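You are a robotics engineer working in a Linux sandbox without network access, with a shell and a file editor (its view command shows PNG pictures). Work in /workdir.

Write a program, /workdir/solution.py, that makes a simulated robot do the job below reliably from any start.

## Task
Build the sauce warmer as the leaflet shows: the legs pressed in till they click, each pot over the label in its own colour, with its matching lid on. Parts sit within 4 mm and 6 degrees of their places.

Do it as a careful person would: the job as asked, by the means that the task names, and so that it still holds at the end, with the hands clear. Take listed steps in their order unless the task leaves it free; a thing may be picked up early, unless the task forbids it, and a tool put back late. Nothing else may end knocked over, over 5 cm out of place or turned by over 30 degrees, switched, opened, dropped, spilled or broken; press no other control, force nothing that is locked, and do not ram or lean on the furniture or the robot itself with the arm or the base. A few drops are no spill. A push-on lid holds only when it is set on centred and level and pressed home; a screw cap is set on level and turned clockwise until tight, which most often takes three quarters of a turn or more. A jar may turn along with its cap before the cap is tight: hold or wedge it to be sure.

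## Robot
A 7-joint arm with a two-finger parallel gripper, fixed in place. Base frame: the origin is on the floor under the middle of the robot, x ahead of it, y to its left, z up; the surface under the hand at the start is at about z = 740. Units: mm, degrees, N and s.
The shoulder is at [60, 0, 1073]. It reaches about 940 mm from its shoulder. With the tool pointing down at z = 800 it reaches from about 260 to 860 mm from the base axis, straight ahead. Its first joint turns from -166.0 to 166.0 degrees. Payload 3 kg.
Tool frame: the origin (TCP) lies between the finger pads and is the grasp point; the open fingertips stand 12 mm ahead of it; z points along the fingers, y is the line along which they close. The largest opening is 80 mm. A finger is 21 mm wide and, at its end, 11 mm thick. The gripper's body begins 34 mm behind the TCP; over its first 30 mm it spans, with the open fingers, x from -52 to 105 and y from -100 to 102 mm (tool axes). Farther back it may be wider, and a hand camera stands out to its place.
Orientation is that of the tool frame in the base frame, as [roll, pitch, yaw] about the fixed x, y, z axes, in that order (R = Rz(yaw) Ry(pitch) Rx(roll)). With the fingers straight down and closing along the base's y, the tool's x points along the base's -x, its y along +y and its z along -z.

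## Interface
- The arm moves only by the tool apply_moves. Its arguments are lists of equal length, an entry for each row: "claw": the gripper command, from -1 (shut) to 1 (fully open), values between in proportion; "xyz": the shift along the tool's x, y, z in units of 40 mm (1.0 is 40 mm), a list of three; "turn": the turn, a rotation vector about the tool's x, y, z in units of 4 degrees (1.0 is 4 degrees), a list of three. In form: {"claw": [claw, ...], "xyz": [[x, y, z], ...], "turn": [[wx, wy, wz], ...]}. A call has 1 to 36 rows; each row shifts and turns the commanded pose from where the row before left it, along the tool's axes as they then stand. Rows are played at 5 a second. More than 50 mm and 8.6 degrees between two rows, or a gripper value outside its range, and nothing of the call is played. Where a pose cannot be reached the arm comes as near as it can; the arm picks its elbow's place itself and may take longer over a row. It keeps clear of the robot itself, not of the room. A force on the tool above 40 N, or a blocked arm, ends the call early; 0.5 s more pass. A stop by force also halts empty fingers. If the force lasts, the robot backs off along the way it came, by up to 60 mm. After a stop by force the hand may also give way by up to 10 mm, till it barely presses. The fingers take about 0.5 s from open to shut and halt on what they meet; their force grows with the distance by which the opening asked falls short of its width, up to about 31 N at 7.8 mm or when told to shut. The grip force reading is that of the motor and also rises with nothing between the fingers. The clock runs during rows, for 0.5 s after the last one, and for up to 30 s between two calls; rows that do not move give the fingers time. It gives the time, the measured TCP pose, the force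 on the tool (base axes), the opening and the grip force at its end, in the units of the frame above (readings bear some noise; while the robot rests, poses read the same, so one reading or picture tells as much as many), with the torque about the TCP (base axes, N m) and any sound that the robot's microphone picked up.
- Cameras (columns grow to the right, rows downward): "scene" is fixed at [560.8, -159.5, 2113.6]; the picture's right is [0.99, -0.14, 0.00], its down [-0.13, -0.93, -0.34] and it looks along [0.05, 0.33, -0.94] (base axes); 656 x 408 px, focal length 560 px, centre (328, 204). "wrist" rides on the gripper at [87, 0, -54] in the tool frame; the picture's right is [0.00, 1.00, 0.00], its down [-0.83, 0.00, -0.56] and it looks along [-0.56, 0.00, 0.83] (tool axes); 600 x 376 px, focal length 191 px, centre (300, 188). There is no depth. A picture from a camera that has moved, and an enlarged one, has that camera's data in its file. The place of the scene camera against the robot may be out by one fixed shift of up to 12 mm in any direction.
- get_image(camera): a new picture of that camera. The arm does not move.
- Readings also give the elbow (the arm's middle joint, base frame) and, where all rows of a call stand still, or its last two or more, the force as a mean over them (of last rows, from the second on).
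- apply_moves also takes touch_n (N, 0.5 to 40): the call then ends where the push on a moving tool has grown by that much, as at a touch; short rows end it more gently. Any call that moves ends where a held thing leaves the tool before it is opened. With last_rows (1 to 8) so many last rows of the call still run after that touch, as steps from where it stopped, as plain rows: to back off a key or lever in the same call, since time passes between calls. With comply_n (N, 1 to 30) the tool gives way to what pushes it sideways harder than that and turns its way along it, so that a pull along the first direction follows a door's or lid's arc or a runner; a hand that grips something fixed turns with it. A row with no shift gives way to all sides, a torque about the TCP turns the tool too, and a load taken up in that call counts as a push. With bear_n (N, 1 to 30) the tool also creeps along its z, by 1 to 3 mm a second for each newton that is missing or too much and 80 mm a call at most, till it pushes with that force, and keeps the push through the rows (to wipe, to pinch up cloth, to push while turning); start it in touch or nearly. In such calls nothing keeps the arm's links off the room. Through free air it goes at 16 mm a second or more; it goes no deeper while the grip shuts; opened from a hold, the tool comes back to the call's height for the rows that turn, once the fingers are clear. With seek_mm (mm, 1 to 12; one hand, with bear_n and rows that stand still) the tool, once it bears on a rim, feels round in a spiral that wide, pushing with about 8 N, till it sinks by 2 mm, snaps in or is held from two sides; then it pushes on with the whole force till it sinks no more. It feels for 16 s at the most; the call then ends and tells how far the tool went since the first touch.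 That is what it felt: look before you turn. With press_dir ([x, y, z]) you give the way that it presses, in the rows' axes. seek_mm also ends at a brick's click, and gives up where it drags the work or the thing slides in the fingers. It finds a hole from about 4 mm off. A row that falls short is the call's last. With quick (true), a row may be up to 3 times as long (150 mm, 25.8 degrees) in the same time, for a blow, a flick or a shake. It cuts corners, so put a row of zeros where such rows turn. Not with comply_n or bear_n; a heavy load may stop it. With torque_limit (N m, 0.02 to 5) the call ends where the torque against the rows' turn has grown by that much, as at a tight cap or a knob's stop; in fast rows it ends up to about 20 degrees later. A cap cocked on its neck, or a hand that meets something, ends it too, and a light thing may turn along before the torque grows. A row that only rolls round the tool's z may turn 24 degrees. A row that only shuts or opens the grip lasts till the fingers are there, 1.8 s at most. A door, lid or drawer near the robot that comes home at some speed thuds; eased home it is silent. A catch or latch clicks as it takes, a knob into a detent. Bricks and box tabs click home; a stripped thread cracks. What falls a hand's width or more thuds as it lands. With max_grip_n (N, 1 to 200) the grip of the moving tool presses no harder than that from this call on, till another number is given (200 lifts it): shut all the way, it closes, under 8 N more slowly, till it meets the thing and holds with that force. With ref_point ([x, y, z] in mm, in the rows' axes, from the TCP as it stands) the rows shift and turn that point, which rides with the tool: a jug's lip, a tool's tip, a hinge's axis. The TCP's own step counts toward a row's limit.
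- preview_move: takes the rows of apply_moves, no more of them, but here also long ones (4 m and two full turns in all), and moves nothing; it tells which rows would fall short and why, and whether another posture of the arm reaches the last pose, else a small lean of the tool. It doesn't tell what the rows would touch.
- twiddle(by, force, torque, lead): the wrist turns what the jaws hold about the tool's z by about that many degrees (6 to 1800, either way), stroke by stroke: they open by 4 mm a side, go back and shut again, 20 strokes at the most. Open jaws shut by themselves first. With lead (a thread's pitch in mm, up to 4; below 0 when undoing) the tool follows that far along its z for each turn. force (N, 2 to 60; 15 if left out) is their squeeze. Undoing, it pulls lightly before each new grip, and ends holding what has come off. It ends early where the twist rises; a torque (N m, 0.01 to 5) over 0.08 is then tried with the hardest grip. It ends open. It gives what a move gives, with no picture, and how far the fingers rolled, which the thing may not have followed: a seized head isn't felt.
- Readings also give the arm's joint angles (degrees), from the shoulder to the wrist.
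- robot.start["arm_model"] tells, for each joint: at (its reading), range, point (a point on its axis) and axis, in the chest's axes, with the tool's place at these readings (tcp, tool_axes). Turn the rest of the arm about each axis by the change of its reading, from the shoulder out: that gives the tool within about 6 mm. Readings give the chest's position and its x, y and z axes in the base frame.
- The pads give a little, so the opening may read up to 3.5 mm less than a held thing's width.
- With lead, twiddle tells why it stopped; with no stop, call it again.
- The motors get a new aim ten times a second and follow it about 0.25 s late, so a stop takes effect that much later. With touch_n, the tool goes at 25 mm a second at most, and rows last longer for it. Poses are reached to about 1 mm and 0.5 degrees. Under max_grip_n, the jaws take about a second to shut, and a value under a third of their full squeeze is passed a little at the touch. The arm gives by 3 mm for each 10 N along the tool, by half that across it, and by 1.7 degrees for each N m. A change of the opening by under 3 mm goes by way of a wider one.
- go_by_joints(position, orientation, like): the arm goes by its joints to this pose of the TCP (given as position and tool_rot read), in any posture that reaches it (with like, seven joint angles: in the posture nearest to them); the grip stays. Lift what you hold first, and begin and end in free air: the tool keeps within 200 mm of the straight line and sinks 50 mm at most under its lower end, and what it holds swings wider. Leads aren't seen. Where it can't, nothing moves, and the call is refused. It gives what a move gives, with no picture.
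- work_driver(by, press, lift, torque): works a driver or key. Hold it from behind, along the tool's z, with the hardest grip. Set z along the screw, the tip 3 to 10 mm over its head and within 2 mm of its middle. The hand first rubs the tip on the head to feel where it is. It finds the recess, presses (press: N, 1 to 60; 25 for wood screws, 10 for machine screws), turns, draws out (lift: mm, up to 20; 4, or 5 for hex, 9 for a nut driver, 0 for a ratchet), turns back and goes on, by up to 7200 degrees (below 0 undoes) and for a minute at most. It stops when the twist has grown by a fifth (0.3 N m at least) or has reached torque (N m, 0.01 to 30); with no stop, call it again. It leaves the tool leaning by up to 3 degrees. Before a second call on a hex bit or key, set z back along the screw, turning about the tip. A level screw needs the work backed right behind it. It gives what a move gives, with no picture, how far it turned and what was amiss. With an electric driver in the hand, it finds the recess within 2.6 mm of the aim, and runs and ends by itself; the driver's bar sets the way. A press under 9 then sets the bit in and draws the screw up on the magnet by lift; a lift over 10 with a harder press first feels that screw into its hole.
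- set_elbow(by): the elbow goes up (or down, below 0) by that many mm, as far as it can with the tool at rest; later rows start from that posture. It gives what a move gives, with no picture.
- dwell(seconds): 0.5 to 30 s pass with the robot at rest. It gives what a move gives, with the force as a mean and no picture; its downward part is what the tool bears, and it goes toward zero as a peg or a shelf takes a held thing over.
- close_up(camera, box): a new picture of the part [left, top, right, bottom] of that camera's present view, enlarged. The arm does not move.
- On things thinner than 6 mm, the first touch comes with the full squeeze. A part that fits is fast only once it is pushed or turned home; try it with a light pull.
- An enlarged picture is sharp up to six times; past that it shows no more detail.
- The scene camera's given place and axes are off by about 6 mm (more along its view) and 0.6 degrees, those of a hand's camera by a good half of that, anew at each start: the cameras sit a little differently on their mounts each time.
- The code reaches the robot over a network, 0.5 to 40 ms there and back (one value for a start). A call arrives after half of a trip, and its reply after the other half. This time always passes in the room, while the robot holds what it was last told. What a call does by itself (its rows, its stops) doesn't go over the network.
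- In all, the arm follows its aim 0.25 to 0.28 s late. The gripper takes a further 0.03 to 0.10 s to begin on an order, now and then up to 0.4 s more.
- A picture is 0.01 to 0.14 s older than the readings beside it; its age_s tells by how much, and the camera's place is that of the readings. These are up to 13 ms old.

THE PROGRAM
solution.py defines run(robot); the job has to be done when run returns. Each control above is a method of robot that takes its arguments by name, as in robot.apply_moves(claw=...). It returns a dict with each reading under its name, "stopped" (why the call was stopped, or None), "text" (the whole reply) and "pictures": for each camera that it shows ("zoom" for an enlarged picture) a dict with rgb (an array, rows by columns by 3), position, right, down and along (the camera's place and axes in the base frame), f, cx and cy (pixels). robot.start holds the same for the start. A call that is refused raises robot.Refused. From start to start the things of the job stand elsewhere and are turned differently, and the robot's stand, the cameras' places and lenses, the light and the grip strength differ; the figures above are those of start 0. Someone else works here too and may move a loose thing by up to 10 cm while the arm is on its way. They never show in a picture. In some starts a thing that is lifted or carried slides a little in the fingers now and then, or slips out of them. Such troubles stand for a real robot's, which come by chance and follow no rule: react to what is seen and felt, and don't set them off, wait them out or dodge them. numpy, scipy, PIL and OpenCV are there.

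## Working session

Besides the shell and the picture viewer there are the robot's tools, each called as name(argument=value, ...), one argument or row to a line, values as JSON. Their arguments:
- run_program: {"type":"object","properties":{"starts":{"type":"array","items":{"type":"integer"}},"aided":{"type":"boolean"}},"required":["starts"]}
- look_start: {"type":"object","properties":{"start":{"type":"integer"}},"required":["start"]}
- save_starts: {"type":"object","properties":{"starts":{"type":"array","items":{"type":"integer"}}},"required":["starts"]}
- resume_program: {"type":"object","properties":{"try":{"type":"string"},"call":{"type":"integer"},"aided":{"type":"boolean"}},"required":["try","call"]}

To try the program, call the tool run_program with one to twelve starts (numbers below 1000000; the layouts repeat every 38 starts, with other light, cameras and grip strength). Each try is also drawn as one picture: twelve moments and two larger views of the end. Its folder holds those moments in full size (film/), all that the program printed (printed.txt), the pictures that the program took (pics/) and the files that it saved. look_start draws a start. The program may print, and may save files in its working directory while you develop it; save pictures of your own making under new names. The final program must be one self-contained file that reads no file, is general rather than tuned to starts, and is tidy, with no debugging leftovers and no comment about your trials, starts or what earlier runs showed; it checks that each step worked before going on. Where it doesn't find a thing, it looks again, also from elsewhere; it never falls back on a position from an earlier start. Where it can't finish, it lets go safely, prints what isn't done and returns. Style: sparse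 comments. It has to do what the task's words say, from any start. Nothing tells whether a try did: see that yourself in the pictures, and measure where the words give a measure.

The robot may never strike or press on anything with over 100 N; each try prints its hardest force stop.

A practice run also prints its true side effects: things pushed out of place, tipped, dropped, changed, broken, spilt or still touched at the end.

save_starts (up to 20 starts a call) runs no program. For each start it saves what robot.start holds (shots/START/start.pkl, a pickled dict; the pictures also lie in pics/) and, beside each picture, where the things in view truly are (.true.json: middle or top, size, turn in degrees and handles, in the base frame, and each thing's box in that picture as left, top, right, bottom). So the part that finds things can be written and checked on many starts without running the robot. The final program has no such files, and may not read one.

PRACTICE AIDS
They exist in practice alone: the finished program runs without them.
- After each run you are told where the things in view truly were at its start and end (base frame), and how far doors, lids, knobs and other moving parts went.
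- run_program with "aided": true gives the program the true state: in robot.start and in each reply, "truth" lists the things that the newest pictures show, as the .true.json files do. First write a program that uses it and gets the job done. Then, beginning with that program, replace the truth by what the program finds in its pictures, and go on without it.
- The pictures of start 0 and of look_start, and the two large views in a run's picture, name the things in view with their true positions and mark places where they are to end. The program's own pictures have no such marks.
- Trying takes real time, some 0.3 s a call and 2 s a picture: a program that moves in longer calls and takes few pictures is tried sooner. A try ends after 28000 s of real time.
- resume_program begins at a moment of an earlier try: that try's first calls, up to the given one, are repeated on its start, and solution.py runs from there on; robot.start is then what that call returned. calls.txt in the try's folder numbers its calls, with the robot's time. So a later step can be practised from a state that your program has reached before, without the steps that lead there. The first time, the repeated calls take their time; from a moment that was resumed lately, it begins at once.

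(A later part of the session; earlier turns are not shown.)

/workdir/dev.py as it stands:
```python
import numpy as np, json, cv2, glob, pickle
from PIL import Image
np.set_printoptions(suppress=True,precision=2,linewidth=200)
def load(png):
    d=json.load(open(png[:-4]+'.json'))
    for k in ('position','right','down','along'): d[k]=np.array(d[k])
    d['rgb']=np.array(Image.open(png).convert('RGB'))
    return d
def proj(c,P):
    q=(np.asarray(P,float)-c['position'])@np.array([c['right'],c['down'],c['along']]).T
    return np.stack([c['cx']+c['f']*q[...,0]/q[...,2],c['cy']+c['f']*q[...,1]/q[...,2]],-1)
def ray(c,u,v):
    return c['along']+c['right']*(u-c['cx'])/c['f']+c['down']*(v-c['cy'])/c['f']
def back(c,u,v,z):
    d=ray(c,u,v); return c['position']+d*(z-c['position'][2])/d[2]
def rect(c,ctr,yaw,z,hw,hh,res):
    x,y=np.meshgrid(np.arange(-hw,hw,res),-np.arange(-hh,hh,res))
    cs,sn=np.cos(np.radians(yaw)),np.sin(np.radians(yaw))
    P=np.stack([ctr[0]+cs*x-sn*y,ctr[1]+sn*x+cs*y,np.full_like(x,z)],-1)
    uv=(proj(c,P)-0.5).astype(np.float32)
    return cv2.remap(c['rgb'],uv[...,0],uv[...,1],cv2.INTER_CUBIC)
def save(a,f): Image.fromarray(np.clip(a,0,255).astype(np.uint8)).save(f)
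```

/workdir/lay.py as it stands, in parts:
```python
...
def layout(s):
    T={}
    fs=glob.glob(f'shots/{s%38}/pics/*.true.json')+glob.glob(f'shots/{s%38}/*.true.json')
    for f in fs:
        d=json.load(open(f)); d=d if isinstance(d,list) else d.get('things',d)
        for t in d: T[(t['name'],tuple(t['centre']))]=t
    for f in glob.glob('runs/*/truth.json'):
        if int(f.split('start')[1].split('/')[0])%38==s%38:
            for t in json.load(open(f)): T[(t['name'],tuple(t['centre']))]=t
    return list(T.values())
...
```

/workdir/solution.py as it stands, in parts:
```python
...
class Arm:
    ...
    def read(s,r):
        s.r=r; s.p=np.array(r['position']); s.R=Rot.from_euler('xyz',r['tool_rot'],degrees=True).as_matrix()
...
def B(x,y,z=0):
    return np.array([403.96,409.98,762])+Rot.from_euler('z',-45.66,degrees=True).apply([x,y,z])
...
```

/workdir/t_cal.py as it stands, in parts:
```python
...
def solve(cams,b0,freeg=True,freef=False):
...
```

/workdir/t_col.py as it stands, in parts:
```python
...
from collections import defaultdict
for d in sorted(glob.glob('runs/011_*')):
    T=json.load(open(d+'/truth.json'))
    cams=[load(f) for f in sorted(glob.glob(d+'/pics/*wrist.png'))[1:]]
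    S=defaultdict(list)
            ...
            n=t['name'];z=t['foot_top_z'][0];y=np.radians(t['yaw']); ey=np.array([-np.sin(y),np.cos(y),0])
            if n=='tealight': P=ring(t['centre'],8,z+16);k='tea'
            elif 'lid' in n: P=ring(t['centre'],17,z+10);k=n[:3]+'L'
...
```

```bash
mkdir -p /workdir/src; cd /workdir; cat > src/a_geometry.py <<'E'
"""Builds the sauce warmer: tealights, legs, plate, pots, lids. Units: mm, degrees, N."""
from dataclasses import dataclass, field

import cv2
import numpy as np
from scipy.ndimage import gaussian_filter1d, map_coordinates
from scipy.optimize import least_squares, minimize
from scipy.spatial.transform import Rotation

TABLE = 740.0
TRAY_FLOOR, TRAY_RIM = TABLE + 4, TABLE + 14
BASE_TOP = TABLE + 22
SHOULDER = np.array([60.0, 0.0, 1073.0])
COLOURS = ("red", "black", "pink")

# Places on the base, from the middle of its top; the labels lie towards -y.
PITCH, ROW, LABEL_ROW = 82.2, 8.4, -49.8
CORNERS = [(x, y) for x in (-124.2, 124.2) for y in (-34.1, 34.1)]
LEG_SEAT, WELL_SEAT, PLATE_SEAT, POT_SEAT, LID_SEAT = -14.0, -6.0, 78.0, 45.0, 88.0


# ---------------------------------------------------------------- geometry

def pose(x=0.0, y=0.0, z=0.0, yaw=0.0):
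    T = np.eye(4)
    c, s = np.cos(np.radians(yaw)), np.sin(np.radians(yaw))
    T[:2, :2] = [[c, -s], [s, c]]
    T[:3, 3] = x, y, z
    return T


def twist(v):
    """Pose from a shift and a rotation vector."""
    T = np.eye(4)
    T[:3, :3] = Rotation.from_rotvec(v[3:], degrees=True).as_matrix()
    T[:3, 3] = v[:3]
    return T


def pitched(angle):
    return twist([0, 0, 0, 0, angle, 0])


def hand_pose(p, yaw, tilt=0.0):
    """Fingers down, leaning by tilt towards the camera's side, which faces yaw + 180."""
    return pose(*p, yaw) @ pitched(180.0 + tilt)


def inverse(T):
    return np.linalg.inv(T)


def apply(T, points):
    return np.asarray(points, float) @ T[:3, :3].T + T[:3, 3]


def shifted(T, x=0.0, y=0.0, z=0.0):
    return pose(x, y, z) @ T


def yaw_of(T):
    return np.degrees(np.arctan2(T[1, 0], T[0, 0]))


def lean_of(T):
    return np.degrees(np.arccos(np.clip(T[2, 2], -1, 1)))


def azimuth(p):
    return np.degrees(np.arctan2(p[1] - SHOULDER[1], p[0] - SHOULDER[0]))


def wrap(angle, low=-180.0):
    return (angle - low) % 360.0 + low


def apart(A, B):
    return np.hypot(*(A[:2, 3] - B[:2, 3]))


def unit(v):
    return v / np.maximum(np.linalg.norm(v, axis=-1, keepdims=True), 1e-9)


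def grid(*axes):
    return np.stack(np.meshgrid(*axes, indexing="ij"), -1).reshape(-1, len(axes)).astype(float)
E
cat > src/b_views.py <<'E'


# ---------------------------------------------------------------- pictures

WOOD = np.array([170.0, 128.0, 90.0])


def ramp(x, low, high):
    return np.clip((x - low) / (high - low), 0, 1)


def colour_classes(rgb):
    """Soft colour classes of white-balanced pixels."""
    r, g, b = np.moveaxis(np.log(rgb + 8.0), -1, 0)
    u, v, light = r - g, b - g, rgb.mean(-1)
    neutral = ramp(abs(u), 0.24, 0.15) * ramp(abs(v), 0.28, 0.18)
    green = ramp(u, -0.02, -0.09) * ramp(u, -0.6, -0.45) * ramp(v, 0.03, -0.05) * ramp(v, -0.5, -0.38)
    warm = ramp(u, 0.38, 0.55)
    return {
        "wood": ramp(abs(u - 0.29), 0.2, 0.12) * ramp(v, -0.14, -0.22) * ramp(light, 35, 60),
        "green": green,
        "red": ramp(u, 0.55, 0.8) * ramp(v, 0.08, -0.02),
        "pink": warm * ramp(v, 0.02, 0.12),
        "black": ramp(light, 85, 45) * ramp(abs(u - 0.05), 0.3, 0.2) * ramp(v, -0.16, -0.06) * (1 - green),
        "slate": ramp(light, 140, 100) * ramp(abs(u), 0.2, 0.1) * ramp(v, -0.1, -0.02),
        "pale": ramp(light, 90, 140) * neutral * (1 - green),
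    }


class Eye:
    """What is learnt about the wrist camera: its true seat on the hand and its colour gains."""

    def __init__(self):
        self.mount = np.zeros(6)
        self.gain = np.ones(3)

    def balance(self, views):
        rgb = np.concatenate([v.raw[v.free][::7] for v in views]) + 1.0
        u, v = np.log(rgb[:, 0] / rgb[:, 1]), np.log(rgb[:, 2] / rgb[:, 1])
        wood = (u > 0.08) & (u < 0.6) & (v < -0.12) & (v > -0.75) & (u - v > 0.4) & (rgb.mean(1) > 45)
        if wood.sum() > 200:
            self.gain = WOOD / np.median(rgb[wood], 0)


class View:
    def __init__(self, picture, eye, tool, gap):
        self.eye, self.tool = eye, tool
        self.raw = np.asarray(picture["rgb"], np.float32)[..., :3]
        self.f, self.centre = picture["f"], np.array([picture["cx"], picture["cy"]])
        self.given = np.eye(4)
        self.given[:3] = np.column_stack([picture[k] for k in ("right", "down", "along", "position")])
        self.free = self.hand_mask(gap)
        self.known = None

    def camera(self, mount=None):
        return self.given @ twist(self.eye.mount if mount is None else mount)

    def project(self, points, mount=None):
        q = apply(inverse(self.camera(mount)), points)
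        return self.centre + self.f * q[..., :2] / np.maximum(q[..., 2:], 1.0)

    def hand_mask(self, gap):
        m = 1.5 if self.eye.mount.any() else 4.0
        blocks = [grid((-32, 32 + m), (-104, 104), (-60, -34 + m))]
        for side in (-1, 1):
            ys = lambda a, b: (side * (gap / 2 + a - m), side * (gap / 2 + b + m))
            tip = grid((-10.5 - m, 10.5 + m), ys(0, 11), (12 + m, -8))
            blocks += [tip, np.vstack([tip[1::2], grid((-10.5 - m, 10.5 + m), ys(8, 27), (-34,))])]
        mask = np.ones(self.raw.shape[:2], np.uint8)
        for block in blocks:
            uv = np.clip(self.project(apply(self.tool, block)), -2e4, 2e4).astype(np.int32)
            cv2.fillConvexPoly(mask, cv2.convexHull(uv), 0)
        return mask > 0

    def sample(self, image, uv):
        uv = (uv - 0.5).astype(np.float32)
        return cv2.remap(image, uv[..., 0], uv[..., 1], cv2.INTER_LINEAR)

    def sees(self, uv):
        return self.sample(self.free.astype(np.float32), uv) > 0.99

    def classes(self):
        if self.known is None:
            self.known = colour_classes(cv2.GaussianBlur(self.raw, (0, 0), 0.7) * self.eye.gain.astype(np.float32))
        return self.known

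    def share(self, colour, points):
        """How much of these points has that colour; None if they aren't in view."""
        uv = self.project(points)[None]
        seen = self.sees(uv)
        return float(self.sample(self.classes()[colour], uv)[seen].mean()) if seen.mean() > 0.4 else None


def patch(half_x, half_y, x=0.0, y=0.0):
    return grid(np.linspace(-half_x, half_x, int(half_x) + 1) + x, np.linspace(-half_y, half_y, int(half_y) + 1) + y)


def frame(half_x, half_y, width):
    p = patch(half_x + width, half_y + width)
    return p[(abs(p[:, 0]) >= half_x) | (abs(p[:, 1]) >= half_y)]


def annulus(inner, outer, x=0.0):
    p = patch(outer, outer)
    r = np.hypot(*p.T)
    return p[(r >= inner) & (r <= outer)] + (x, 0)


class Chart:
    """The views' colour classes, merged on level planes."""

    def __init__(self, views, centre, radius, cell):
        self.views, self.cell = views, cell
        self.origin = np.asarray(centre[:2], float) - radius
        steps = np.arange(0, 2 * radius + 1, cell)
        self.xy = np.stack(np.meshgrid(steps, steps), -1) + self.origin
        self.warps, self.layers = {}, {}

    def layer(self, colour, z):
        if z not in self.warps:
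            points = np.dstack([self.xy, np.full(self.xy.shape[:2], z)])
            self.warps[z] = []
            for view in self.views:
                uv, ray = view.project(points), points - view.camera()[:3, 3]
                weight = view.sees(uv) * ray[..., 2] ** 2 / (ray ** 2).sum(-1)
                self.warps[z].append((uv, (weight ** 1.5).astype(np.float32)))
        if (colour, z) not in self.layers:
            total = sum(w * v.sample(sum(v.classes()[c] for c in colour.split("+")), uv)
                        for v, (uv, w) in zip(self.views, self.warps[z]))
            self.layers[colour, z] = total / (sum(w for _, w in self.warps[z]) + 0.01)
        return self.layers[colour, z]

    def response(self, template, yaw):
        total = 0
        for colour, z, points, weight in template:
            cells = np.rint(points @ pose(yaw=yaw)[:2, :2].T / self.cell).astype(int)
            n = abs(cells).max()
            kernel = np.zeros((2 * n + 1, 2 * n + 1), np.float32)
            np.add.at(kernel, (cells[:, 1] + n, cells[:, 0] + n), weight / len(cells))
            total = total + cv2.filter2D(self.layer(colour, z), -1, kernel, borderType=cv2.BORDER_CONSTANT)
        return total

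    def score(self, template, x, y, yaw):
        total = 0.0
        for colour, z, points, weight in template:
            cells = (points @ pose(yaw=yaw)[:2, :2].T + (x, y) - self.origin) / self.cell
            total += weight * map_coordinates(self.layer(colour, z), cells.T[::-1], order=1).mean()
        return total

    def find(self, template, yaws=(0.0,), allowed=True):
        """Best place of a template, a list of (colour, height, points, weight), and its score."""
        best = (-np.inf,)
        for yaw in yaws:
            response = np.where(allowed, self.response(template, yaw), -9.0)
            at = np.unravel_index(response.argmax(), response.shape)
            best = max(best, (response[at], *self.xy[at], yaw))
        if best[0] < 0:
            return pose(*best[1:3], 0, best[3]), 0.0
        start = np.array(best[1:])
        result = minimize(lambda v: -self.score(template, *v), start, method="Nelder-Mead", options={
            "initial_simplex": np.vstack([start, start + np.diag([self.cell, self.cell, 2.0])]),
            "xatol": 0.2, "fatol": 1e-3, "maxfev": 120})
        return pose(*result.x[:2], 0, result.x[2] if len(yaws) > 1 else yaws[0]), -result.fun

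    def beyond(self, poses, distance):
        mask = np.ones(self.xy.shape[:2], bool)
        for T in poses:
            mask &= np.hypot(*np.moveaxis(self.xy - T[:2, 3], -1, 0)) > distance
        return mask


def plate_template(z):
    holes = np.vstack([annulus(0, 20, k * PITCH) for k in (-1, 0, 1)])
    sheet = patch(132, 42)
    sheet = sheet[np.hypot((sheet[:, 0] + PITCH / 2) % PITCH - PITCH / 2, sheet[:, 1]) > 29]
    return [("pale", z, sheet, 0.5), ("green+wood", z, sheet, -0.5),
            ("green+wood", z, holes, 0.25), ("green+wood", z, frame(139, 49, 8), 0.25)]


BASE_TEMPLATE = [("slate", BASE_TOP, patch(140, 46, y=13), 0.6), ("slate", BASE_TOP, frame(156, 75, 10), -0.5),
                 ("red+pink", BASE_TOP, patch(118, 7, y=LABEL_ROW), 1.0)]
TRAY_TEMPLATE = [("green", TRAY_RIM - 2, frame(106, 146, 12), 1.0), ("green", TRAY_RIM - 2, frame(122, 162, 12), -1.0)]
RACK_TEMPLATE = [("wood", TABLE + 26, patch(104, 10), 0.6), ("green", TABLE + 26, patch(104, 10), -0.4),
                 ("green", TABLE + 26, frame(112, 16, 8), 0.4)]
LEAFLET_TEMPLATE = [("pale", TABLE, patch(204, 7, y=10), 1.0), ("pale", TABLE, patch(230, 7, y=-10), -0.6),
                    ("pale", TABLE, np.vstack([patch(9, 6, x, 6) for x in (-226, 226)]), -0.6)]


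def part_template(kind, colour, floor=TABLE + 2):
    if kind == "tealight":
        return [("pale", floor + 16, annulus(0, 16), 1.0), ("pale", floor + 16, annulus(22, 28), -1.0)]
    if kind == "lid":
        return [(colour, floor + 10, annulus(0, 24), 1.0), (colour, floor + 10, annulus(32, 38), -1.0)]
    return [(colour, floor + 48, annulus(23, 28), 1.0), (colour, floor + 48, annulus(33, 39), -0.6),
            (colour, floor + 48, annulus(0, 18), -0.4)]
E
cat > build.py <<'E'
import glob,sys
src=''.join(open(f).read() for f in sorted(glob.glob('/workdir/src/[a-z]_*.py')))
open('/workdir/core.py','w').write(src)
if len(sys.argv)>1:
    extra=''.join(open(f).read() for f in sys.argv[1:] if f!='final')
    open('/workdir/solution.py','w').write(src+extra)
E
cat > devv.py <<'E'
from dev import load,save,np,glob,json
import core
from core import *
CAM=np.eye(4); CAM[:3]=np.column_stack([[0,1,0],[-.8290,0,-.5592],[-.5592,0,.8290],[87,0,-54]])
def view(f,eye,gap=80):
    d=load(f); G=np.eye(4); G[:3]=np.column_stack([d[k] for k in ("right","down","along","position")])
    return View(d,eye,G@inverse(CAM),gap)
E
python3 build.py; cat > t_det.py <<'E'
from devv import *
import time
for d in sorted(glob.glob('runs/011_*')):
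    T=json.load(open(d+'/truth.json')); eye=Eye()
    V=[view(f,eye) for f in sorted(glob.glob(d+'/pics/*wrist.png'))[1:]]
    t0=time.time(); eye.balance(V)
    ctr=V[4].tool[:3,3]
    ch=Chart(V,ctr,640,4)
    def rep(name,P,s,mod=360,dy=0):
        c=[t for t in T if t['name'].startswith(name) or t['name'].endswith(name)]
        cen=lambda t:np.array(t['centre'][:2])+pose(yaw=t['yaw'])[:2,1]*dy
        t=min(c,key=lambda t:np.hypot(*(cen(t)-P[:2,3])))
        return f"{name[-6:]} {s:.2f} {np.hypot(*(cen(t)-P[:2,3])):.0f}"+(f"/{(yaw_of(P)-t['yaw']+mod/2)%mod-mod/2:.0f}" if mod else '')
    o=[rep('base',*ch.find(BASE_TEMPLATE,np.arange(0,360,6)))]
    o+=[rep('plate',*ch.find(plate_template(761),np.arange(0,180,5)),180)]
    P,s=ch.find(TRAY_TEMPLATE,np.arange(0,180,4)); o+=[rep('tray',P,s,180)]
    o+=[rep('tray',*ch.find(TRAY_TEMPLATE,np.arange(0,180,4),ch.beyond([P],230)),180)]
    o+=[rep('leaflet',*ch.find(LEAFLET_TEMPLATE,np.arange(0,360,3)),dy=-96.5)]
    ch=Chart(V,ctr,640,3)
    got=[]
    for c in COLOURS:
        P,s=ch.find(part_template('pot',c),allowed=ch.beyond(got,45)); got.append(P); o+=[rep(c+' sauce',P,s,0).replace(' sauce',c[0]+'P')]
    for c in COLOURS:
        P,s=ch.find(part_template('lid',c),allowed=ch.beyond(got,45)); got.append(P); o+=[rep(c+' pot lid',P,s,0).replace('ot lid',c[0]+'L')]
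    for i in range(4):
        P,s=ch.find(part_template('tealight',None),allowed=ch.beyond(got,35)); got.append(P); o+=[rep('tealight',P,s,0).replace('alight','T')]
    print(d[-2:],' | '.join(o),f'{time.time()-t0:.1f}s')
E
python3 t_det.py
```

```text
38 base 0.87 3/-0 | plate 0.93 4/-1 | tray 0.84 5/-1 | tray 0.76 4/-0 | eaflet 0.95 3/-1 | rP 0.64 3 | bP 0.26 3 | pP 0.56 5 | rL 0.99 2 | bL 0.78 3 | pL 0.97 5 | T 0.98 2 | T 0.97 3 | T 0.97 3 | T 0.52 380 11.6s
40 base 0.77 6/-1 | plate 0.94 5/-0 | tray 0.89 6/-0 | tray 0.91 6/-0 | eaflet 0.88 6/-0 | rP 0.43 8 | bP 0.22 587 | pP 0.76 6 | rL 0.99 7 | bL 0.90 6 | pL 0.99 6 | T 0.98 5 | T 0.93 7 | T 0.89 6 | T 0.54 234 11.0s
44 base 0.77 6/1 | plate 0.80 4/0 | tray 0.78 5/0 | tray 0.77 6/0 | eaflet 0.81 3/1 | rP 0.43 5 | bP 0.33 7 | pP 0.55 4 | rL 0.86 5 | bL 0.92 7 | pL 0.86 4 | T 0.91 6 | T 0.86 5 | T 0.84 3 | T 0.48 381 11.4s
46 base 0.82 4/-0 | plate 0.93 6/1 | tray 0.82 8/1 | tray 0.88 2/0 | eaflet 0.91 1/-0 | rP 0.61 1 | bP 0.30 563 | pP 0.69 4 | rL 0.96 2 | bL 0.94 1 | pL 0.95 4 | T 0.96 4 | T 0.96 2 | T 0.95 3 | T 0.54 410 11.4s
49 base 0.84 4/-0 | plate 0.93 2/0 | tray 0.83 2/0 | tray 0.77 5/0 | eaflet 0.92 6/0 | rP 0.43 4 | bP 0.25 5 | pP 0.59 5 | rL 0.93 5 | bL 0.79 9 | pL 0.81 3 | T 0.83 3 | T 0.81 3 | T 0.80 4 | T 0.56 511 9.5s
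55 base 0.85 4/0 | plate 0.89 5/0 | tray 0.87 4/1 | tray 0.83 5/-0 | eaflet 0.93 7/1 | rP 0.61 4 | bP 0.33 3 | pP 0.75 3 | rL 0.98 6 | bL 0.43 4 | pL 0.96 5 | T 0.99 4 | T 0.98 4 | T 0.97 4 | T 0.50 544 10.8s
59 base 0.83 3/0 | plate 0.92 4/0 | tray 0.86 3/-0 | tray 0.84 3/-0 | eaflet 0.93 8/0 | rP 0.61 4 | bP 0.40 4 | pP 0.72 3 | rL 0.96 2 | bL 0.81 1 | pL 0.98 3 | T 0.96 1 | T 0.94 2 | T 0.95 3 | T 0.52 363 11.4s
62 base 0.84 4/-0 | plate 0.93 3/0 | tray 0.87 3/-0 | tray 0.83 4/0 | eaflet 0.93 8/0 | rP 0.63 4 | bP 0.24 509 | pP 0.60 4 | rL 0.98 3 | bL 0.65 3 | pL 0.98 5 | T 0.98 5 | T 0.96 3 | T 0.95 3 | T 0.51 452 11.8s
64 base 0.88 3/-1 | plate 0.92 7/-0 | tray 0.85 7/-0 | tray 0.83 2/-0 | eaflet 0.94 7/-0 | rP 0.63 4 | bP 0.23 254 | pP 0.61 5 | rL 0.94 4 | bL 0.92 2 | pL 0.98 3 | T 0.97 2 | T 0.94 3 | T 0.88 3 | T 0.55 567 11.4s
67 base 0.86 4/-0 | plate 0.91 5/0 | tray 0.79 5/1 | tray 0.76 6/0 | eaflet 0.96 4/1 | rP 0.56 7 | bP 0.32 5 | pP 0.61 2 | rL 0.97 2 | bL 0.78 5 | pL 0.91 3 | T 0.98 4 | T 0.96 7 | T 0.92 7 | T 0.52 689 11.1s
72 base 0.81 3/-1 | plate 0.92 7/-0 | tray 0.78 7/-0 | tray 0.77 3/0 | eaflet 0.94 1/1 | rP 0.54 1 | bP 0.19 581 | pP 0.45 8 | rL 0.97 4 | bL 0.81 2 | pL 0.97 2 | T 0.94 2 | T 0.89 3 | T 0.80 3 | T 0.61 250 10.8s
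73 base 0.74 2/0 | plate 0.83 2/-0 | tray 0.79 3/-1 | tray 0.79 2/0 | eaflet 0.95 2/0 | rP 0.58 2 | bP 0.29 1 | pP 0.73 3 | rL 0.98 6 | bL 0.81 2 | pL 0.86 3 | T 0.98 1 | T 0.98 1 | T 0.93 5 | T 0.57 1098 11.1s
```

```bash
cd /workdir; cat > src/c_edges.py <<'E'


# ---------------------------------------------------------------- edge fitting
# An outline has a row for each edge point: place, tangent, outward direction, the sign of the
# step in brightness going outward (0: any), and the side it shows on (1: near, -1: far, 0: all).

def rows(places, tangents, normals, step, side):
    n = len(places)
    columns = [np.broadcast_to(c, (n, 3)) for c in (places, tangents, normals)]
    return np.hstack(columns + [np.tile((step, side), (n, 1))])


def circle(r, z, x=0.0, y=0.0, step=0, side=0, n=40):
    a = np.linspace(0, 2 * np.pi, n, endpoint=False)
    out = np.column_stack([np.cos(a), np.sin(a), 0 * a])
    return rows((x, y, z) + r * out, np.cross((0, 0, 1), out), out, step, side)


def rectangle(half_x, half_y, z, x=0.0, y=0.0, step=0, side=0, spacing=5.0):
    parts = []
    for out, depth, half in (((1, 0, 0), half_x, half_y), ((0, 1, 0), half_y, half_x)):
        along = np.linspace(-0.85, 0.85, max(5, int(2 * half / spacing)))[:, None] * half
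        for normal in (np.array(out), -np.array(out)):
            tangent = np.cross((0, 0, 1), normal)
            parts.append(rows((x, y, z) + normal * depth + along * tangent, tangent, normal, step, side))
    return np.vstack(parts)


def base_outline(holes=range(4), wells=range(3)):
    parts = [rectangle(145, 63.5, 0, step=1, side=-1, spacing=9)]
    parts += [rectangle(39.5, 10.25, 0, k * PITCH, LABEL_ROW, step=-1) for k in (-1, 0, 1)]
    parts += [circle(6.25, 0, CORNERS[k][0], CORNERS[k][1] + ROW, step=1, n=32) for k in holes]
    parts += [circle(20, 0, (k - 1) * PITCH, ROW, step=1) for k in wells]
    return np.vstack(parts)


def plate_outline(holes=range(3), pins=True):
    parts = [rectangle(135, 45, 5, spacing=6)] + [circle(26, 5, (k - 1) * PITCH, n=48) for k in holes]
    return np.vstack(parts + [circle(4.25, 5, x, y, n=12) for x, y in CORNERS if pins])


RACK_PLACES = (-90.0, -30.0, 30.0, 90.0)
RACK_OUTLINE = np.vstack([rectangle(110, 13, 0, side=-1)] + [circle(7, 0, x, step=1, n=24) for x in RACK_PLACES])
OUTLINES = {
    "tealight": circle(18.5, 16, step=-1, n=60),
    "pot": np.vstack([circle(21.7, 48.5, n=60), circle(29, 47, side=-1), circle(29, 39, side=1)]),
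    "lid": np.vstack([circle(26.8, 10, side=-1, n=60), circle(26.8, 7, side=1, n=60)]),
    "leg": circle(6, 92),
    "plate": plate_outline(),
}


class Scan:
    """Edge strength across each visible point of an outline in one view, over +-width mm."""

    def __init__(self, view, outline, T, width, mount=None):
        self.view = view
        camera = view.camera(mount)
        eye = apply(inverse(T), camera[:3, 3])
        facing = (unit(eye - outline[:, :3]) * outline[:, 6:9]).sum(1)
        outline = outline[facing * outline[:, 10] >= 0]
        at = lambda d: view.project(apply(T, outline[:, :3] + d), mount)
        uv = at(0)
        normal = unit(at(0.1 * outline[:, 3:6]) - uv) @ [[0, 1], [-1, 0]]
        normal *= np.sign(((at(0.1 * outline[:, 6:9]) - uv) * normal).sum(1))[:, None]
        mm = np.maximum(apply(inverse(camera) @ T, outline[:, :3])[:, 2], 1.0) / view.f
        typical = np.median(mm)
        self.step = max(typical / 2, width / 40)
        blur = max(0.9 * typical, 0.25, width / 12)
        reach, margin = int(max(width, 1.5 * typical) / self.step) + 1, int(2 * blur / self.step) + 1
        offsets = np.arange(-reach - margin, reach + margin + 1) * self.step
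        path = uv[:, None] + normal[:, None] * (offsets / mm[:, None])[..., None]
        seen = view.sees(path)
        keep = seen[:, reach + margin]
        colour = view.sample(view.raw, path) * view.eye.gain
        slope = gaussian_filter1d(colour, blur / self.step, axis=1, order=1) * (2.5 * blur / self.step)
        strength = np.where(outline[:, 9:10] == 0, np.sqrt((slope ** 2).mean(-1)), slope.mean(-1) * outline[:, 9:10])
        strength /= np.sqrt(colour.mean((1, 2)) + 20)[:, None]
        clear = cv2.erode(seen.astype(np.uint8), np.ones((1, 2 * margin + 1), np.uint8))
        self.strength = np.maximum(strength * clear, 0)[keep, margin:-margin]
        self.offsets = offsets[margin:-margin]
        self.points, self.uv, self.across = outline[keep, :3], uv[keep], (normal * mm[:, None])[keep]
        self.pixel = typical

    def moved(self, T, mount):
        return ((self.view.project(apply(T, self.points), mount) - self.uv) * self.across).sum(1)

    def edges(self):
        """Offset and weight of the likeliest edge at each point."""
        s = self.strength
        peaks = (s[:, 1:-1] >= s[:, :-2]) & (s[:, 1:-1] > s[:, 2:])
        nearness = 1 - 0.6 * (self.offsets[1:-1] / self.offsets[-1]) ** 2
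        k = (s[:, 1:-1] * peaks * nearness).argmax(1)
        i = np.arange(len(s))
        a, b, c = s[i, k], s[i, k + 1], s[i, k + 2]
        offset = self.offsets[k + 1] + self.step * np.clip(0.5 * (a - c) / (a - 2 * b + c - 1e-9), -1, 1)
        return offset, peaks[i, k] * ramp(b, 0.25, 1.2)

    def votes(self, shifts):
        k = np.clip(np.rint((shifts - self.offsets[0]) / self.step).astype(int), 0, len(self.offsets) - 1)
        return np.tanh(self.strength / 1.5)[np.arange(len(self.strength))[:, None], k].sum(0)


def fit(views, outline, start, spread, search=0.0, widths=(3.0, 2.0, 1.2, 1.0), calibrate=False):
    """Moves an outline onto the views' edges; returns its pose and the share of it that was found.

    spread is the doubt in each of the six freedoms of start (0: fixed). With search, all shifts
    that large are tried first. With calibrate, the camera's seat on the hand is fitted as well.
    """
    eye = views[0].eye
    spread = np.r_[spread, (3, 3, 3, 0.5, 0.5, 0.5) if calibrate else np.zeros(6)]
    free = np.flatnonzero(spread)
    x = np.r_[np.zeros(6), eye.mount]

    def linearise(width):
        scans = [Scan(v, outline, start @ twist(x[:6]), width, x[6:]) for v in views]
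        scans = [s for s in scans if len(s.points) > 3]
        if not scans:
            return scans, None
        nudged = [x + 0.02 * np.eye(12)[k] for k in free]
        return scans, [np.column_stack([s.moved(start @ twist(n[:6]), n[6:]) / 0.02 for n in nudged]) for s in scans]

    if search:
        scans, slopes = linearise(search * 1.2)
        axes = [np.linspace(-search, search, 25) if k < 3 and spread[k] >= spread[:3].max() else (0,) for k in free]
        trials = grid(*axes)
        if scans:
            x[free] += trials[sum(s.votes(J @ trials.T) for s, J in zip(scans, slopes)).argmax()]
    found = 0.0
    for width in widths:
        scans, slopes = linearise(width)
        if not scans:
            return start, 0.0
        offset, weight = (np.concatenate(c) for c in zip(*(s.edges() for s in scans)))
        pixel = np.concatenate([np.full(len(s.points), s.pixel) for s in scans])
        J, change, prior = np.vstack(slopes), np.zeros(len(free)), 1 / spread[free] ** 2
        noise = np.hypot(0.15, 0.3 * pixel)
        for _ in range(6):
            w = 0.3 * weight / noise ** 2 / (1 + ((offset - J @ change) / np.maximum(noise, width / 4)) ** 2)
            change = np.linalg.solve(J.T * w @ J + np.diag(prior), J.T @ (w * offset) - prior * x[free])
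        x[free] += change
        found = float(np.mean(weight * (abs(offset - J @ change) < 2.5 * noise)))
    if calibrate:
        eye.mount = x[6:]
    return start @ twist(x[:6]), found


LEVEL = np.array([5, 5, 0, 0, 0, 3.0])
STANDING = np.array([5, 5, 0, 0, 0, 0.0])
E
python3 build.py; cat >> devv.py <<'E'
def draw(v,outline,T,w=1.0):
    im=np.clip(v.raw,0,255).astype(np.uint8).copy(); S=2
    im=cv2.resize(im,None,fx=S,fy=S,interpolation=cv2.INTER_CUBIC)
    s=Scan(v,outline,T,w)
    if len(s.points):
        o,wt=s.edges()
        for uv,oo,ww in zip(s.uv,o,wt):
            cv2.circle(im,tuple(((uv*S-.5)*8).astype(int)),10,(0,255,0) if ww>.5 and abs(oo)<.5 else (255,255,0) if ww>0.05 and abs(oo)<.5 else (255,0,0),-1,cv2.LINE_AA,3)
    return im
def tile(ims,f,cols=3,scale=.5):
    ims=[cv2.resize(i,None,fx=scale,fy=scale,interpolation=cv2.INTER_AREA) for i in ims]
    ims+=[ims[0]*0]*(-len(ims)%cols)
    save(np.vstack([np.hstack(ims[i:i+cols]) for i in range(0,len(ims),cols)]),f)
E
cat > t_cal3.py <<'E'
from devv import *
import time,pickle
out={}
for d in sorted(glob.glob('runs/011_*')):
    T=json.load(open(d+'/truth.json')); eye=Eye()
    V=[view(f,eye) for f in sorted(glob.glob(d+'/pics/*wrist.png'))[1:]]
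    Z=[view(f,eye) for f in sorted(glob.glob(d+'/pics/*zoom.png'))]
    eye.balance(V)
    b=[t for t in T if 'base' in t['name']][0]
    ch=Chart(V,b['centre'],250,4); P,s=ch.find(BASE_TEMPLATE,np.arange(0,360,6)); P[2,3]=762
    t0=time.time()
    O=base_outline()
    B,q=fit(Z,O,P,LEVEL,widths=(7,6,5,4,3,2,1.5,1,1),calibrate=True); m1=eye.mount.copy()
    e=[np.r_[(inverse(B)@fit([z],O,B,LEVEL)[0])[:2,3]] for z in Z]
    B2,q2=fit(Z+V,O,B,LEVEL,widths=(2,1.5,1,1),calibrate=True)
    print(d[-2:],f'{q:.2f}',B[:2,3]-b['centre'][:2],f"{wrap(yaw_of(B)-b['yaw']):.2f}",m1,'dV',eye.mount-m1,'single',np.abs(e).max(1),f'{time.time()-t0:.1f}s')
    out[d]=(eye.mount,eye.gain,B2)
pickle.dump(out,open('tmp/cal.pkl','wb'))
tile([draw(z,O,B2) for z in Z+V[:1]],'tmp/m.png')
E
python3 t_cal3.py
```

```text
38 0.95 [-0.83  0.5 ] 0.40 [ 0.37  2.81 -2.47  0.15  0.34 -0.33] dV [ 0.39 -0.14  0.09 -0.02 -0.1   0.06] single [0.06 0.08 0.06 0.04 0.06] 0.7s
40 0.96 [-0.65  0.17] -0.45 [ 5.06  2.61  2.45  0.11 -0.   -0.1 ] dV [-0.24  0.08  0.02  0.02  0.08 -0.1 ] single [0.04 0.06 0.04 0.02 0.05] 0.8s
44 0.96 [0.44 0.22] 0.48 [ 2.04 -0.29  9.42 -0.33  0.04  0.1 ] dV [ 0.46 -0.    0.09  0.   -0.13  0.1 ] single [0.08 0.11 0.22 0.16 0.04] 0.8s
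46 0.98 [-0.39 -0.53] -0.71 [ 1.11  3.51 -1.16  0.19 -0.18  0.77] dV [-0.6  -0.46 -0.04 -0.08  0.23 -0.31] single [0.06 0.07 0.12 0.09 0.04] 0.6s
49 0.95 [0.24 0.25] -0.42 [-2.35  3.43 -6.86  0.38 -0.19  0.  ] dV [-0.27  0.33  0.19  0.07  0.11 -0.16] single [0.05 0.04 0.2  0.14 0.22] 0.8s
55 0.95 [-0.63  0.52] 0.54 [-0.01 -4.02 -2.84 -0.07  0.15 -0.09] dV [ 0.26  0.24  0.15  0.06 -0.06  0.01] single [0.14 0.11 0.07 0.1  0.03] 0.7s
59 0.97 [-0.27 -0.47] 0.02 [-1.3  -4.19 -2.03 -0.09  0.01 -0.15] dV [-0.19 -0.01  0.05 -0.    0.02  0.05] single [0.03 0.09 0.1  0.09 0.07] 0.8s
62 0.98 [0.05 1.02] -0.62 [-0.55 -2.35 -3.2  -0.05 -0.3   0.28] dV [ 0.1  -0.31  0.05 -0.06  0.01 -0.1 ] single [0.06 0.18 0.11 0.06 0.06] 0.7s
64 0.95 [-0.04 -0.29] -0.47 [ 3.41 -1.5  -5.01 -0.1   0.01 -0.45] dV [-0.36 -0.03  0.07  0.    0.12 -0.14] single [0.09 0.12 0.15 0.12 0.1 ] 0.7s
67 0.95 [0.14 0.17] -0.42 [-3.39  1.42 -5.43 -0.21 -0.17  0.3 ] dV [-0.65  0.24  0.2   0.06  0.12  0.05] single [0.07 0.06 0.24 0.08 0.2 ] 0.5s
72 0.95 [-0.81  0.53] -0.17 [ 0.94  2.19 -5.03 -0.12  0.15  0.13] dV [ 0.41 -0.25  0.   -0.05 -0.13  0.14] single [0.06 0.1  0.11 0.03 0.08] 0.5s
73 0.96 [0.03 0.52] 0.25 [ 2.41 -0.75 -1.81 -0.21 -0.13 -0.06] dV [ 0.33 -0.46 -0.06 -0.09 -0.08  0.02] single [0.1  0.08 0.08 0.23 0.2 ] 0.5s
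```

View /workdir/tmp/m.png

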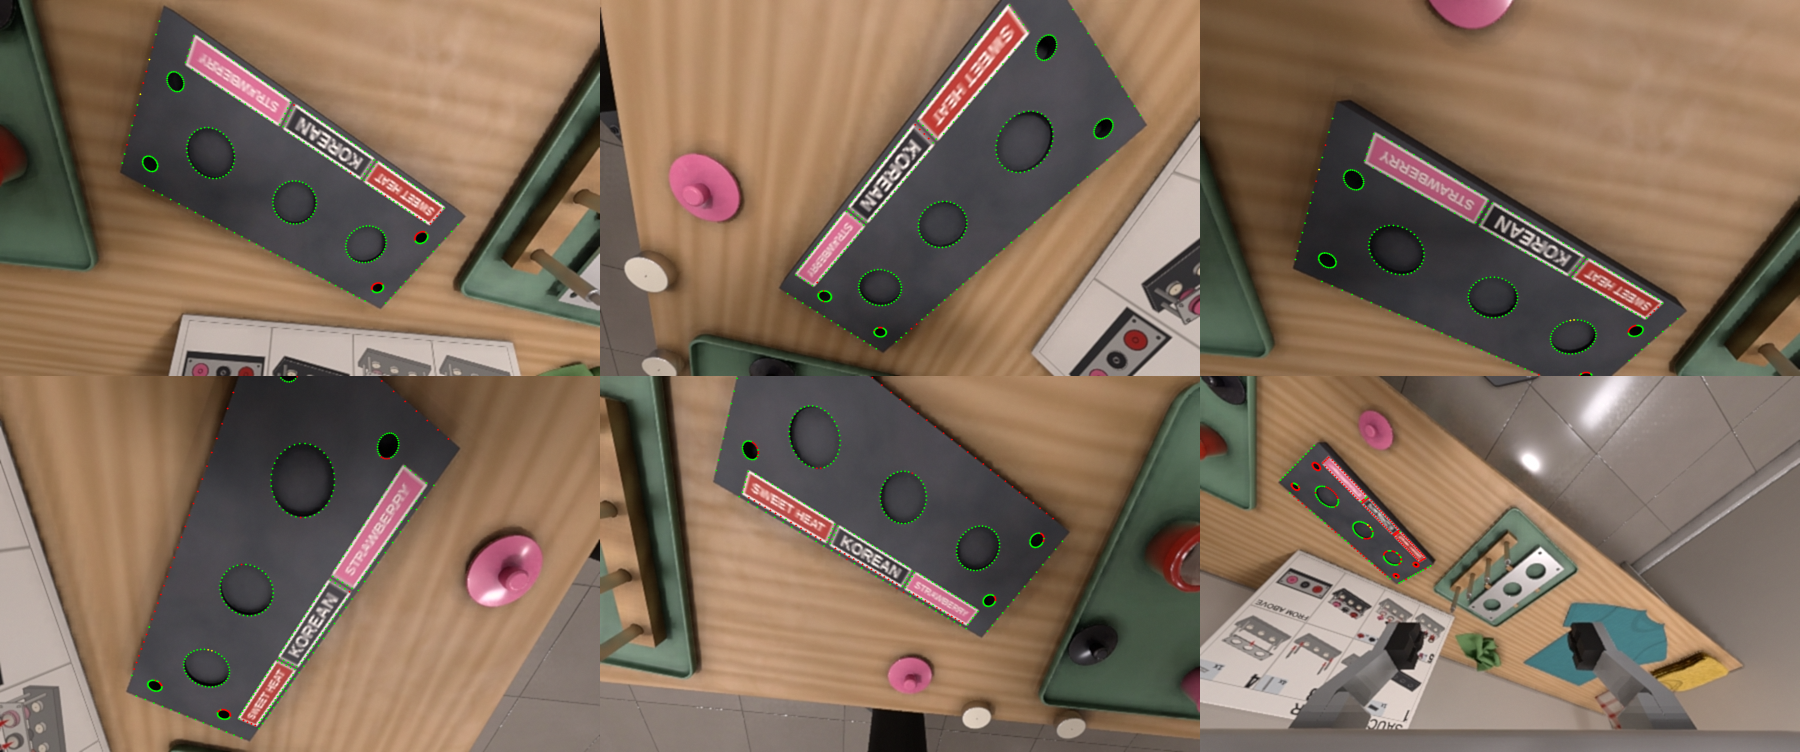

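```bash
cd /workdir; cat > t_bp.py <<'E'
from devv import *
import pickle
cal=pickle.load(open('tmp/cal.pkl','rb')); R=[]
for d in sorted(glob.glob('runs/011_*')):
    T=json.load(open(d+'/truth.json')); eye=Eye(); eye.mount,eye.gain,B=cal[d]
    V=[view(f,eye) for f in sorted(glob.glob(d+'/pics/*wrist.png'))[1:]]
    t=[t for t in T if t['name']=='black sauce pot'][0]; z=t['foot_top_z'][0]+48
    ch=Chart(V,t['centre'],70,1)
    L=ch.layer('black',z); W=ch.layer('wood+green',z)
    o=np.argsort([-w.mean() for uv,w in ch.warps[z]])
    col=[V[k].sample(V[k].raw,ch.warps[z][k][0])*eye.gain for k in o[:3]]
    F=sum(v.sample(v.raw,uv)*w[...,None] for v,(uv,w) in zip(V,ch.warps[z]))/(sum(w for uv,w in ch.warps[z])[...,None]+1e-3)*eye.gain
    R.append(np.vstack(col+[F,np.dstack([L*255]*3),np.dstack([W*255]*3)]))
save(np.hstack(R),'tmp/m.png')
E
python3 t_bp.py
```

```text
(no output)
```

View /workdir/tmp/m.png

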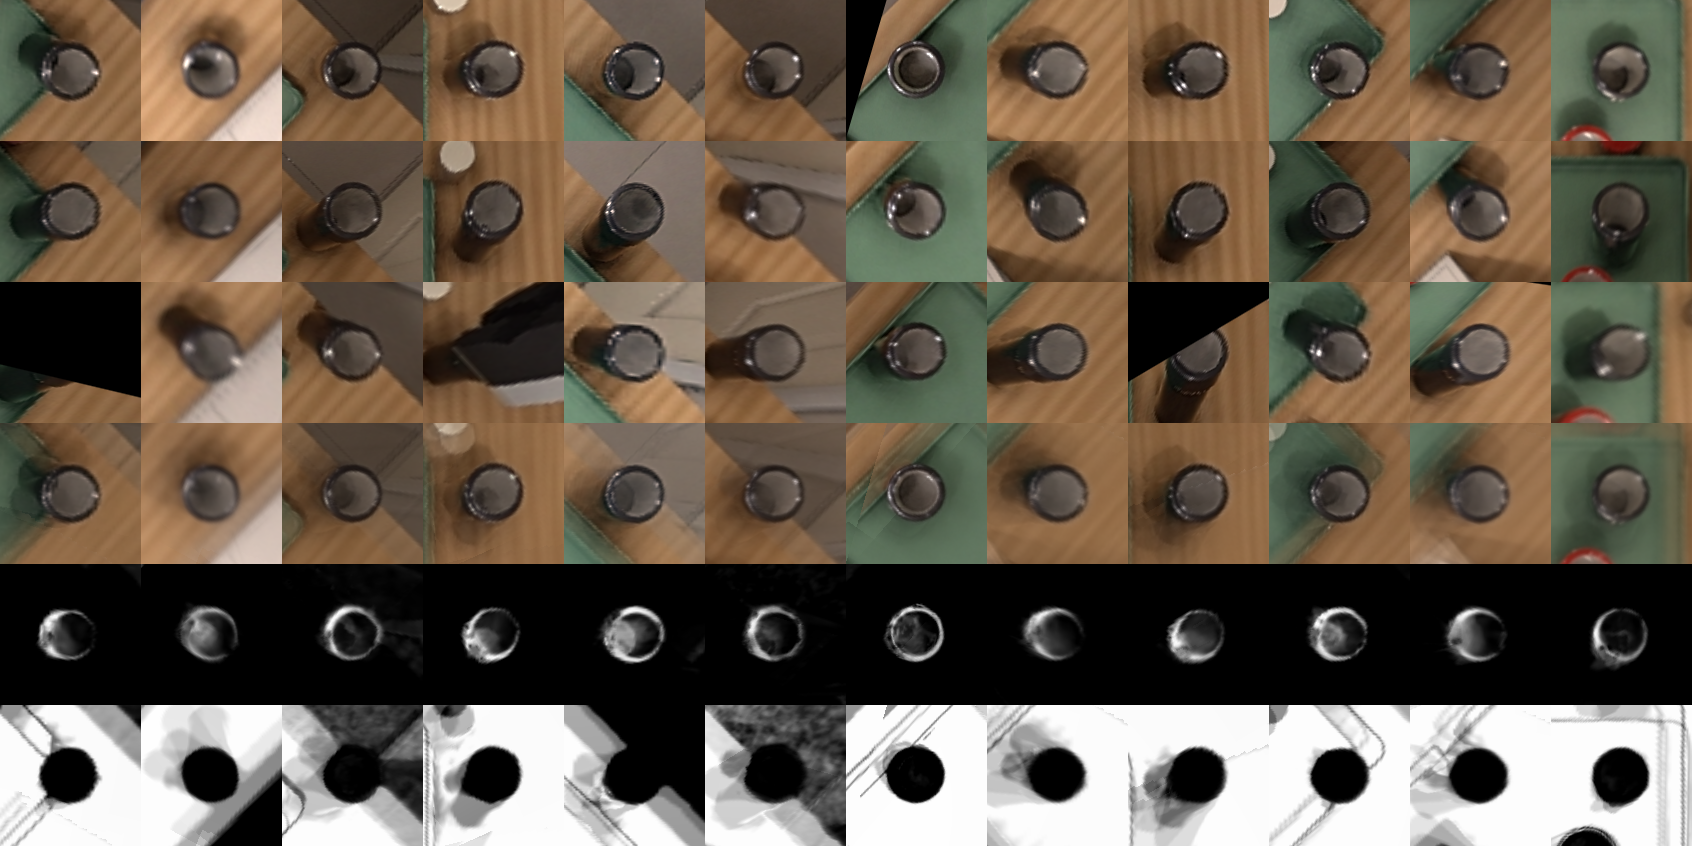

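```bash
cd /workdir; python3 - <<'E'
s=open('src/b_views.py').read()
i=s.index('def part_template')
s=s[:i]+'''def part_template(kind, colour, floor):
    if kind == "plate":
        return plate_template(floor + 5)
    if kind == "tealight":
        return [("pale", floor + 16, annulus(0, 16), 1.0), ("pale", floor + 16, annulus(22, 28), -1.0)]
    if kind == "lid":
        z = floor + 10
        own = [(colour, z, annulus(0, 24), 0.7), (colour, z, annulus(32, 38), -0.7)]
    else:
        z = floor + 48
        own = [(colour, z, annulus(23, 28), 1.0), (colour, z, annulus(33, 39), -0.7), (colour, z, annulus(0, 18), -0.3)]
    return own + [("green+wood", z, annulus(0, 25), -0.3), ("green+wood", z, annulus(33, 39), 0.3)]
'''
open('src/b_views.py','w').write(s)
E
python3 build.py; cat > t_det2.py <<'E'
from devv import *
import pickle,time
cal=pickle.load(open('tmp/cal.pkl','rb'))
for d in sorted(glob.glob('runs/011_*')):
    T=json.load(open(d+'/truth.json')); eye=Eye(); eye.mount,eye.gain,B=cal[d]
    V=[view(f,eye) for f in sorted(glob.glob(d+'/pics/*wrist.png'))[1:]]
    ch=Chart(V,B[:2,3],660,3); o=[]; t0=time.time()
    for kind,c,name in [('pot',c,c+' sauce pot') for c in COLOURS]+[('lid',c,c+' pot lid') for c in COLOURS]+[('tealight',None,'tealight')]:
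        got=[]; G=[];Bd=[]
        for k in range(5 if kind=='tealight' else 3):
            P,s=ch.find(part_template(kind,c,742),allowed=ch.beyond(got,35)); got.append(P)
            t=min([t for t in T if t['name']==name],key=lambda t:np.hypot(*(t['centre'][:2]-P[:2,3])))
            P=shifted(P,z=t['foot_top_z'][0])
            W=sorted(V,key=lambda v:apart(v.camera(),P)+1000*(not v.sees(v.project(P[None,None,:3,3]))[0,0]))[:2]
            Q,q=fit(W,OUTLINES[kind],P,STANDING,search=4)
            e=np.hypot(*(t['centre'][:2]-Q[:2,3]))
            (G if e<10 else Bd).append((s,q,e))
        g=min(G) if G else (0,0,0); b=max(Bd,key=lambda x:x[0]+x[1])
        o.append(f"{(c or ' ')[0]}{kind[0]} {g[0]:.2f},{g[1]:.2f},{g[2]:.1f} x{b[0]:.2f},{b[1]:.2f}".replace('0.','.'))
    print(d[-2:],' | '.join(o),f'{time.time()-t0:.0f}s')
E
python3 t_det2.py
```

```text
38 rp .78,.79,1.4 x.28,.80 | bp .55,.80,1.2 x.22,.31 | pp .66,.72,1.4 x.28,.61 | rl .99,.97,.2 x.29,.75 | bl .86,.82,.5 x.29,.70 | pl .96,.90,.4 x.29,.70 |  t .97,1.00,.9 x.50,.33 3s
40 rp .49,.71,1.9 x.23,.70 | bp .43,.72,1.2 x.23,.51 | pp 1.02,.75,.8 x.23,.70 | rl .97,.96,.3 x.69,.39 | bl .90,.87,1.0 x.32,.44 | pl .97,1.00,.4 x.27,.78 |  t .93,.96,.6 x.51,.30 3s
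44 rp .84,.69,.4 x.23,.71 | bp .54,.68,1.6 x.23,.38 | pp 1.01,.71,1.1 x.20,.69 | rl .92,.91,.9 x.29,.72 | bl .93,.92,.7 x.29,.91 | pl .97,1.00,.6 x.29,.77 |  t .99,1.00,.6 x.50,.39 3s
46 rp .75,.79,1.9 x.26,.79 | bp .55,.79,2.5 x.35,.31 | pp 1.00,.73,.4 x.26,.79 | rl .98,1.00,.9 x.29,.94 | bl .95,.95,.8 x.36,.35 | pl .98,.97,1.3 x.29,.79 |  t .97,1.00,.8 x.54,.36 3s
49 rp .80,.68,.7 x.24,.70 | bp .55,.73,1.8 x.28,.36 | pp .98,.69,.6 x.22,.67 | rl .98,1.00,.4 x.30,.78 | bl .88,.91,.4 x.37,.45 | pl .95,.98,.5 x.29,.88 |  t .96,1.00,.5 x.55,.35 4s
55 rp .87,.78,1.2 x.33,.37 | bp .49,.73,1.1 x.26,.36 | pp .93,.80,.5 x.26,.34 | rl .97,.98,.7 x.29,.82 | bl .58,.74,1.1 x.29,.82 | pl .97,1.00,1.2 x.29,.98 |  t .97,.94,.8 x.52,.34 3s
59 rp .77,.79,2.6 x.24,.76 | bp .70,.73,.7 x.22,.79 | pp 1.02,.75,.9 x.28,.61 | rl .98,.97,.5 x.47,.41 | bl .78,.93,.9 x.29,.97 | pl .92,.93,1.3 x.29,.97 |  t .96,1.00,1.1 x.51,.34 3s
62 rp .85,.67,.4 x.25,.81 | bp .50,.81,1.2 x.21,.57 | pp .75,.66,1.0 x.25,.81 | rl .94,1.00,.4 x.29,.86 | bl .77,.96,.5 x.28,.63 | pl .97,.98,.5 x.29,.86 |  t .97,1.00,.5 x.51,.33 3s
64 rp 1.01,.72,.6 x.24,.83 | bp .49,.83,1.6 x.24,.69 | pp 1.00,.72,1.0 x.24,.83 | rl .88,.87,.6 x.29,.88 | bl .96,.94,.5 x.34,.32 | pl .98,.99,.7 x.29,.94 |  t .98,.99,.6 x.55,.35 3s
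67 rp .73,.77,3.7 x.28,.51 | bp .66,.77,2.7 x.24,.41 | pp .98,.71,.2 x.28,.51 | rl .98,1.00,1.3 x.30,.80 | bl .88,.88,.8 x.33,.46 | pl .95,.98,1.3 x.30,.77 |  t .98,1.00,1.2 x.51,.32 3s
72 rp .81,.73,.9 x.26,.76 | bp .54,.79,1.1 x.20,.54 | pp .61,.68,.6 x.26,.78 | rl .97,1.00,.8 x.29,.80 | bl .88,.80,.4 x.33,.24 | pl .98,1.00,.4 x.29,.80 |  t .82,1.00,1.4 x.59,.23 3s
73 rp .79,.70,.3 x.29,.75 | bp .59,.76,1.4 x.24,.39 | pp .93,.70,1.0 x.29,.75 | rl .95,.99,.2 x.30,1.00 | bl .84,.66,1.1 x.30,.81 | pl .90,1.00,1.1 x.28,.61 |  t .95,.98,.9 x.51,.33 3s
```

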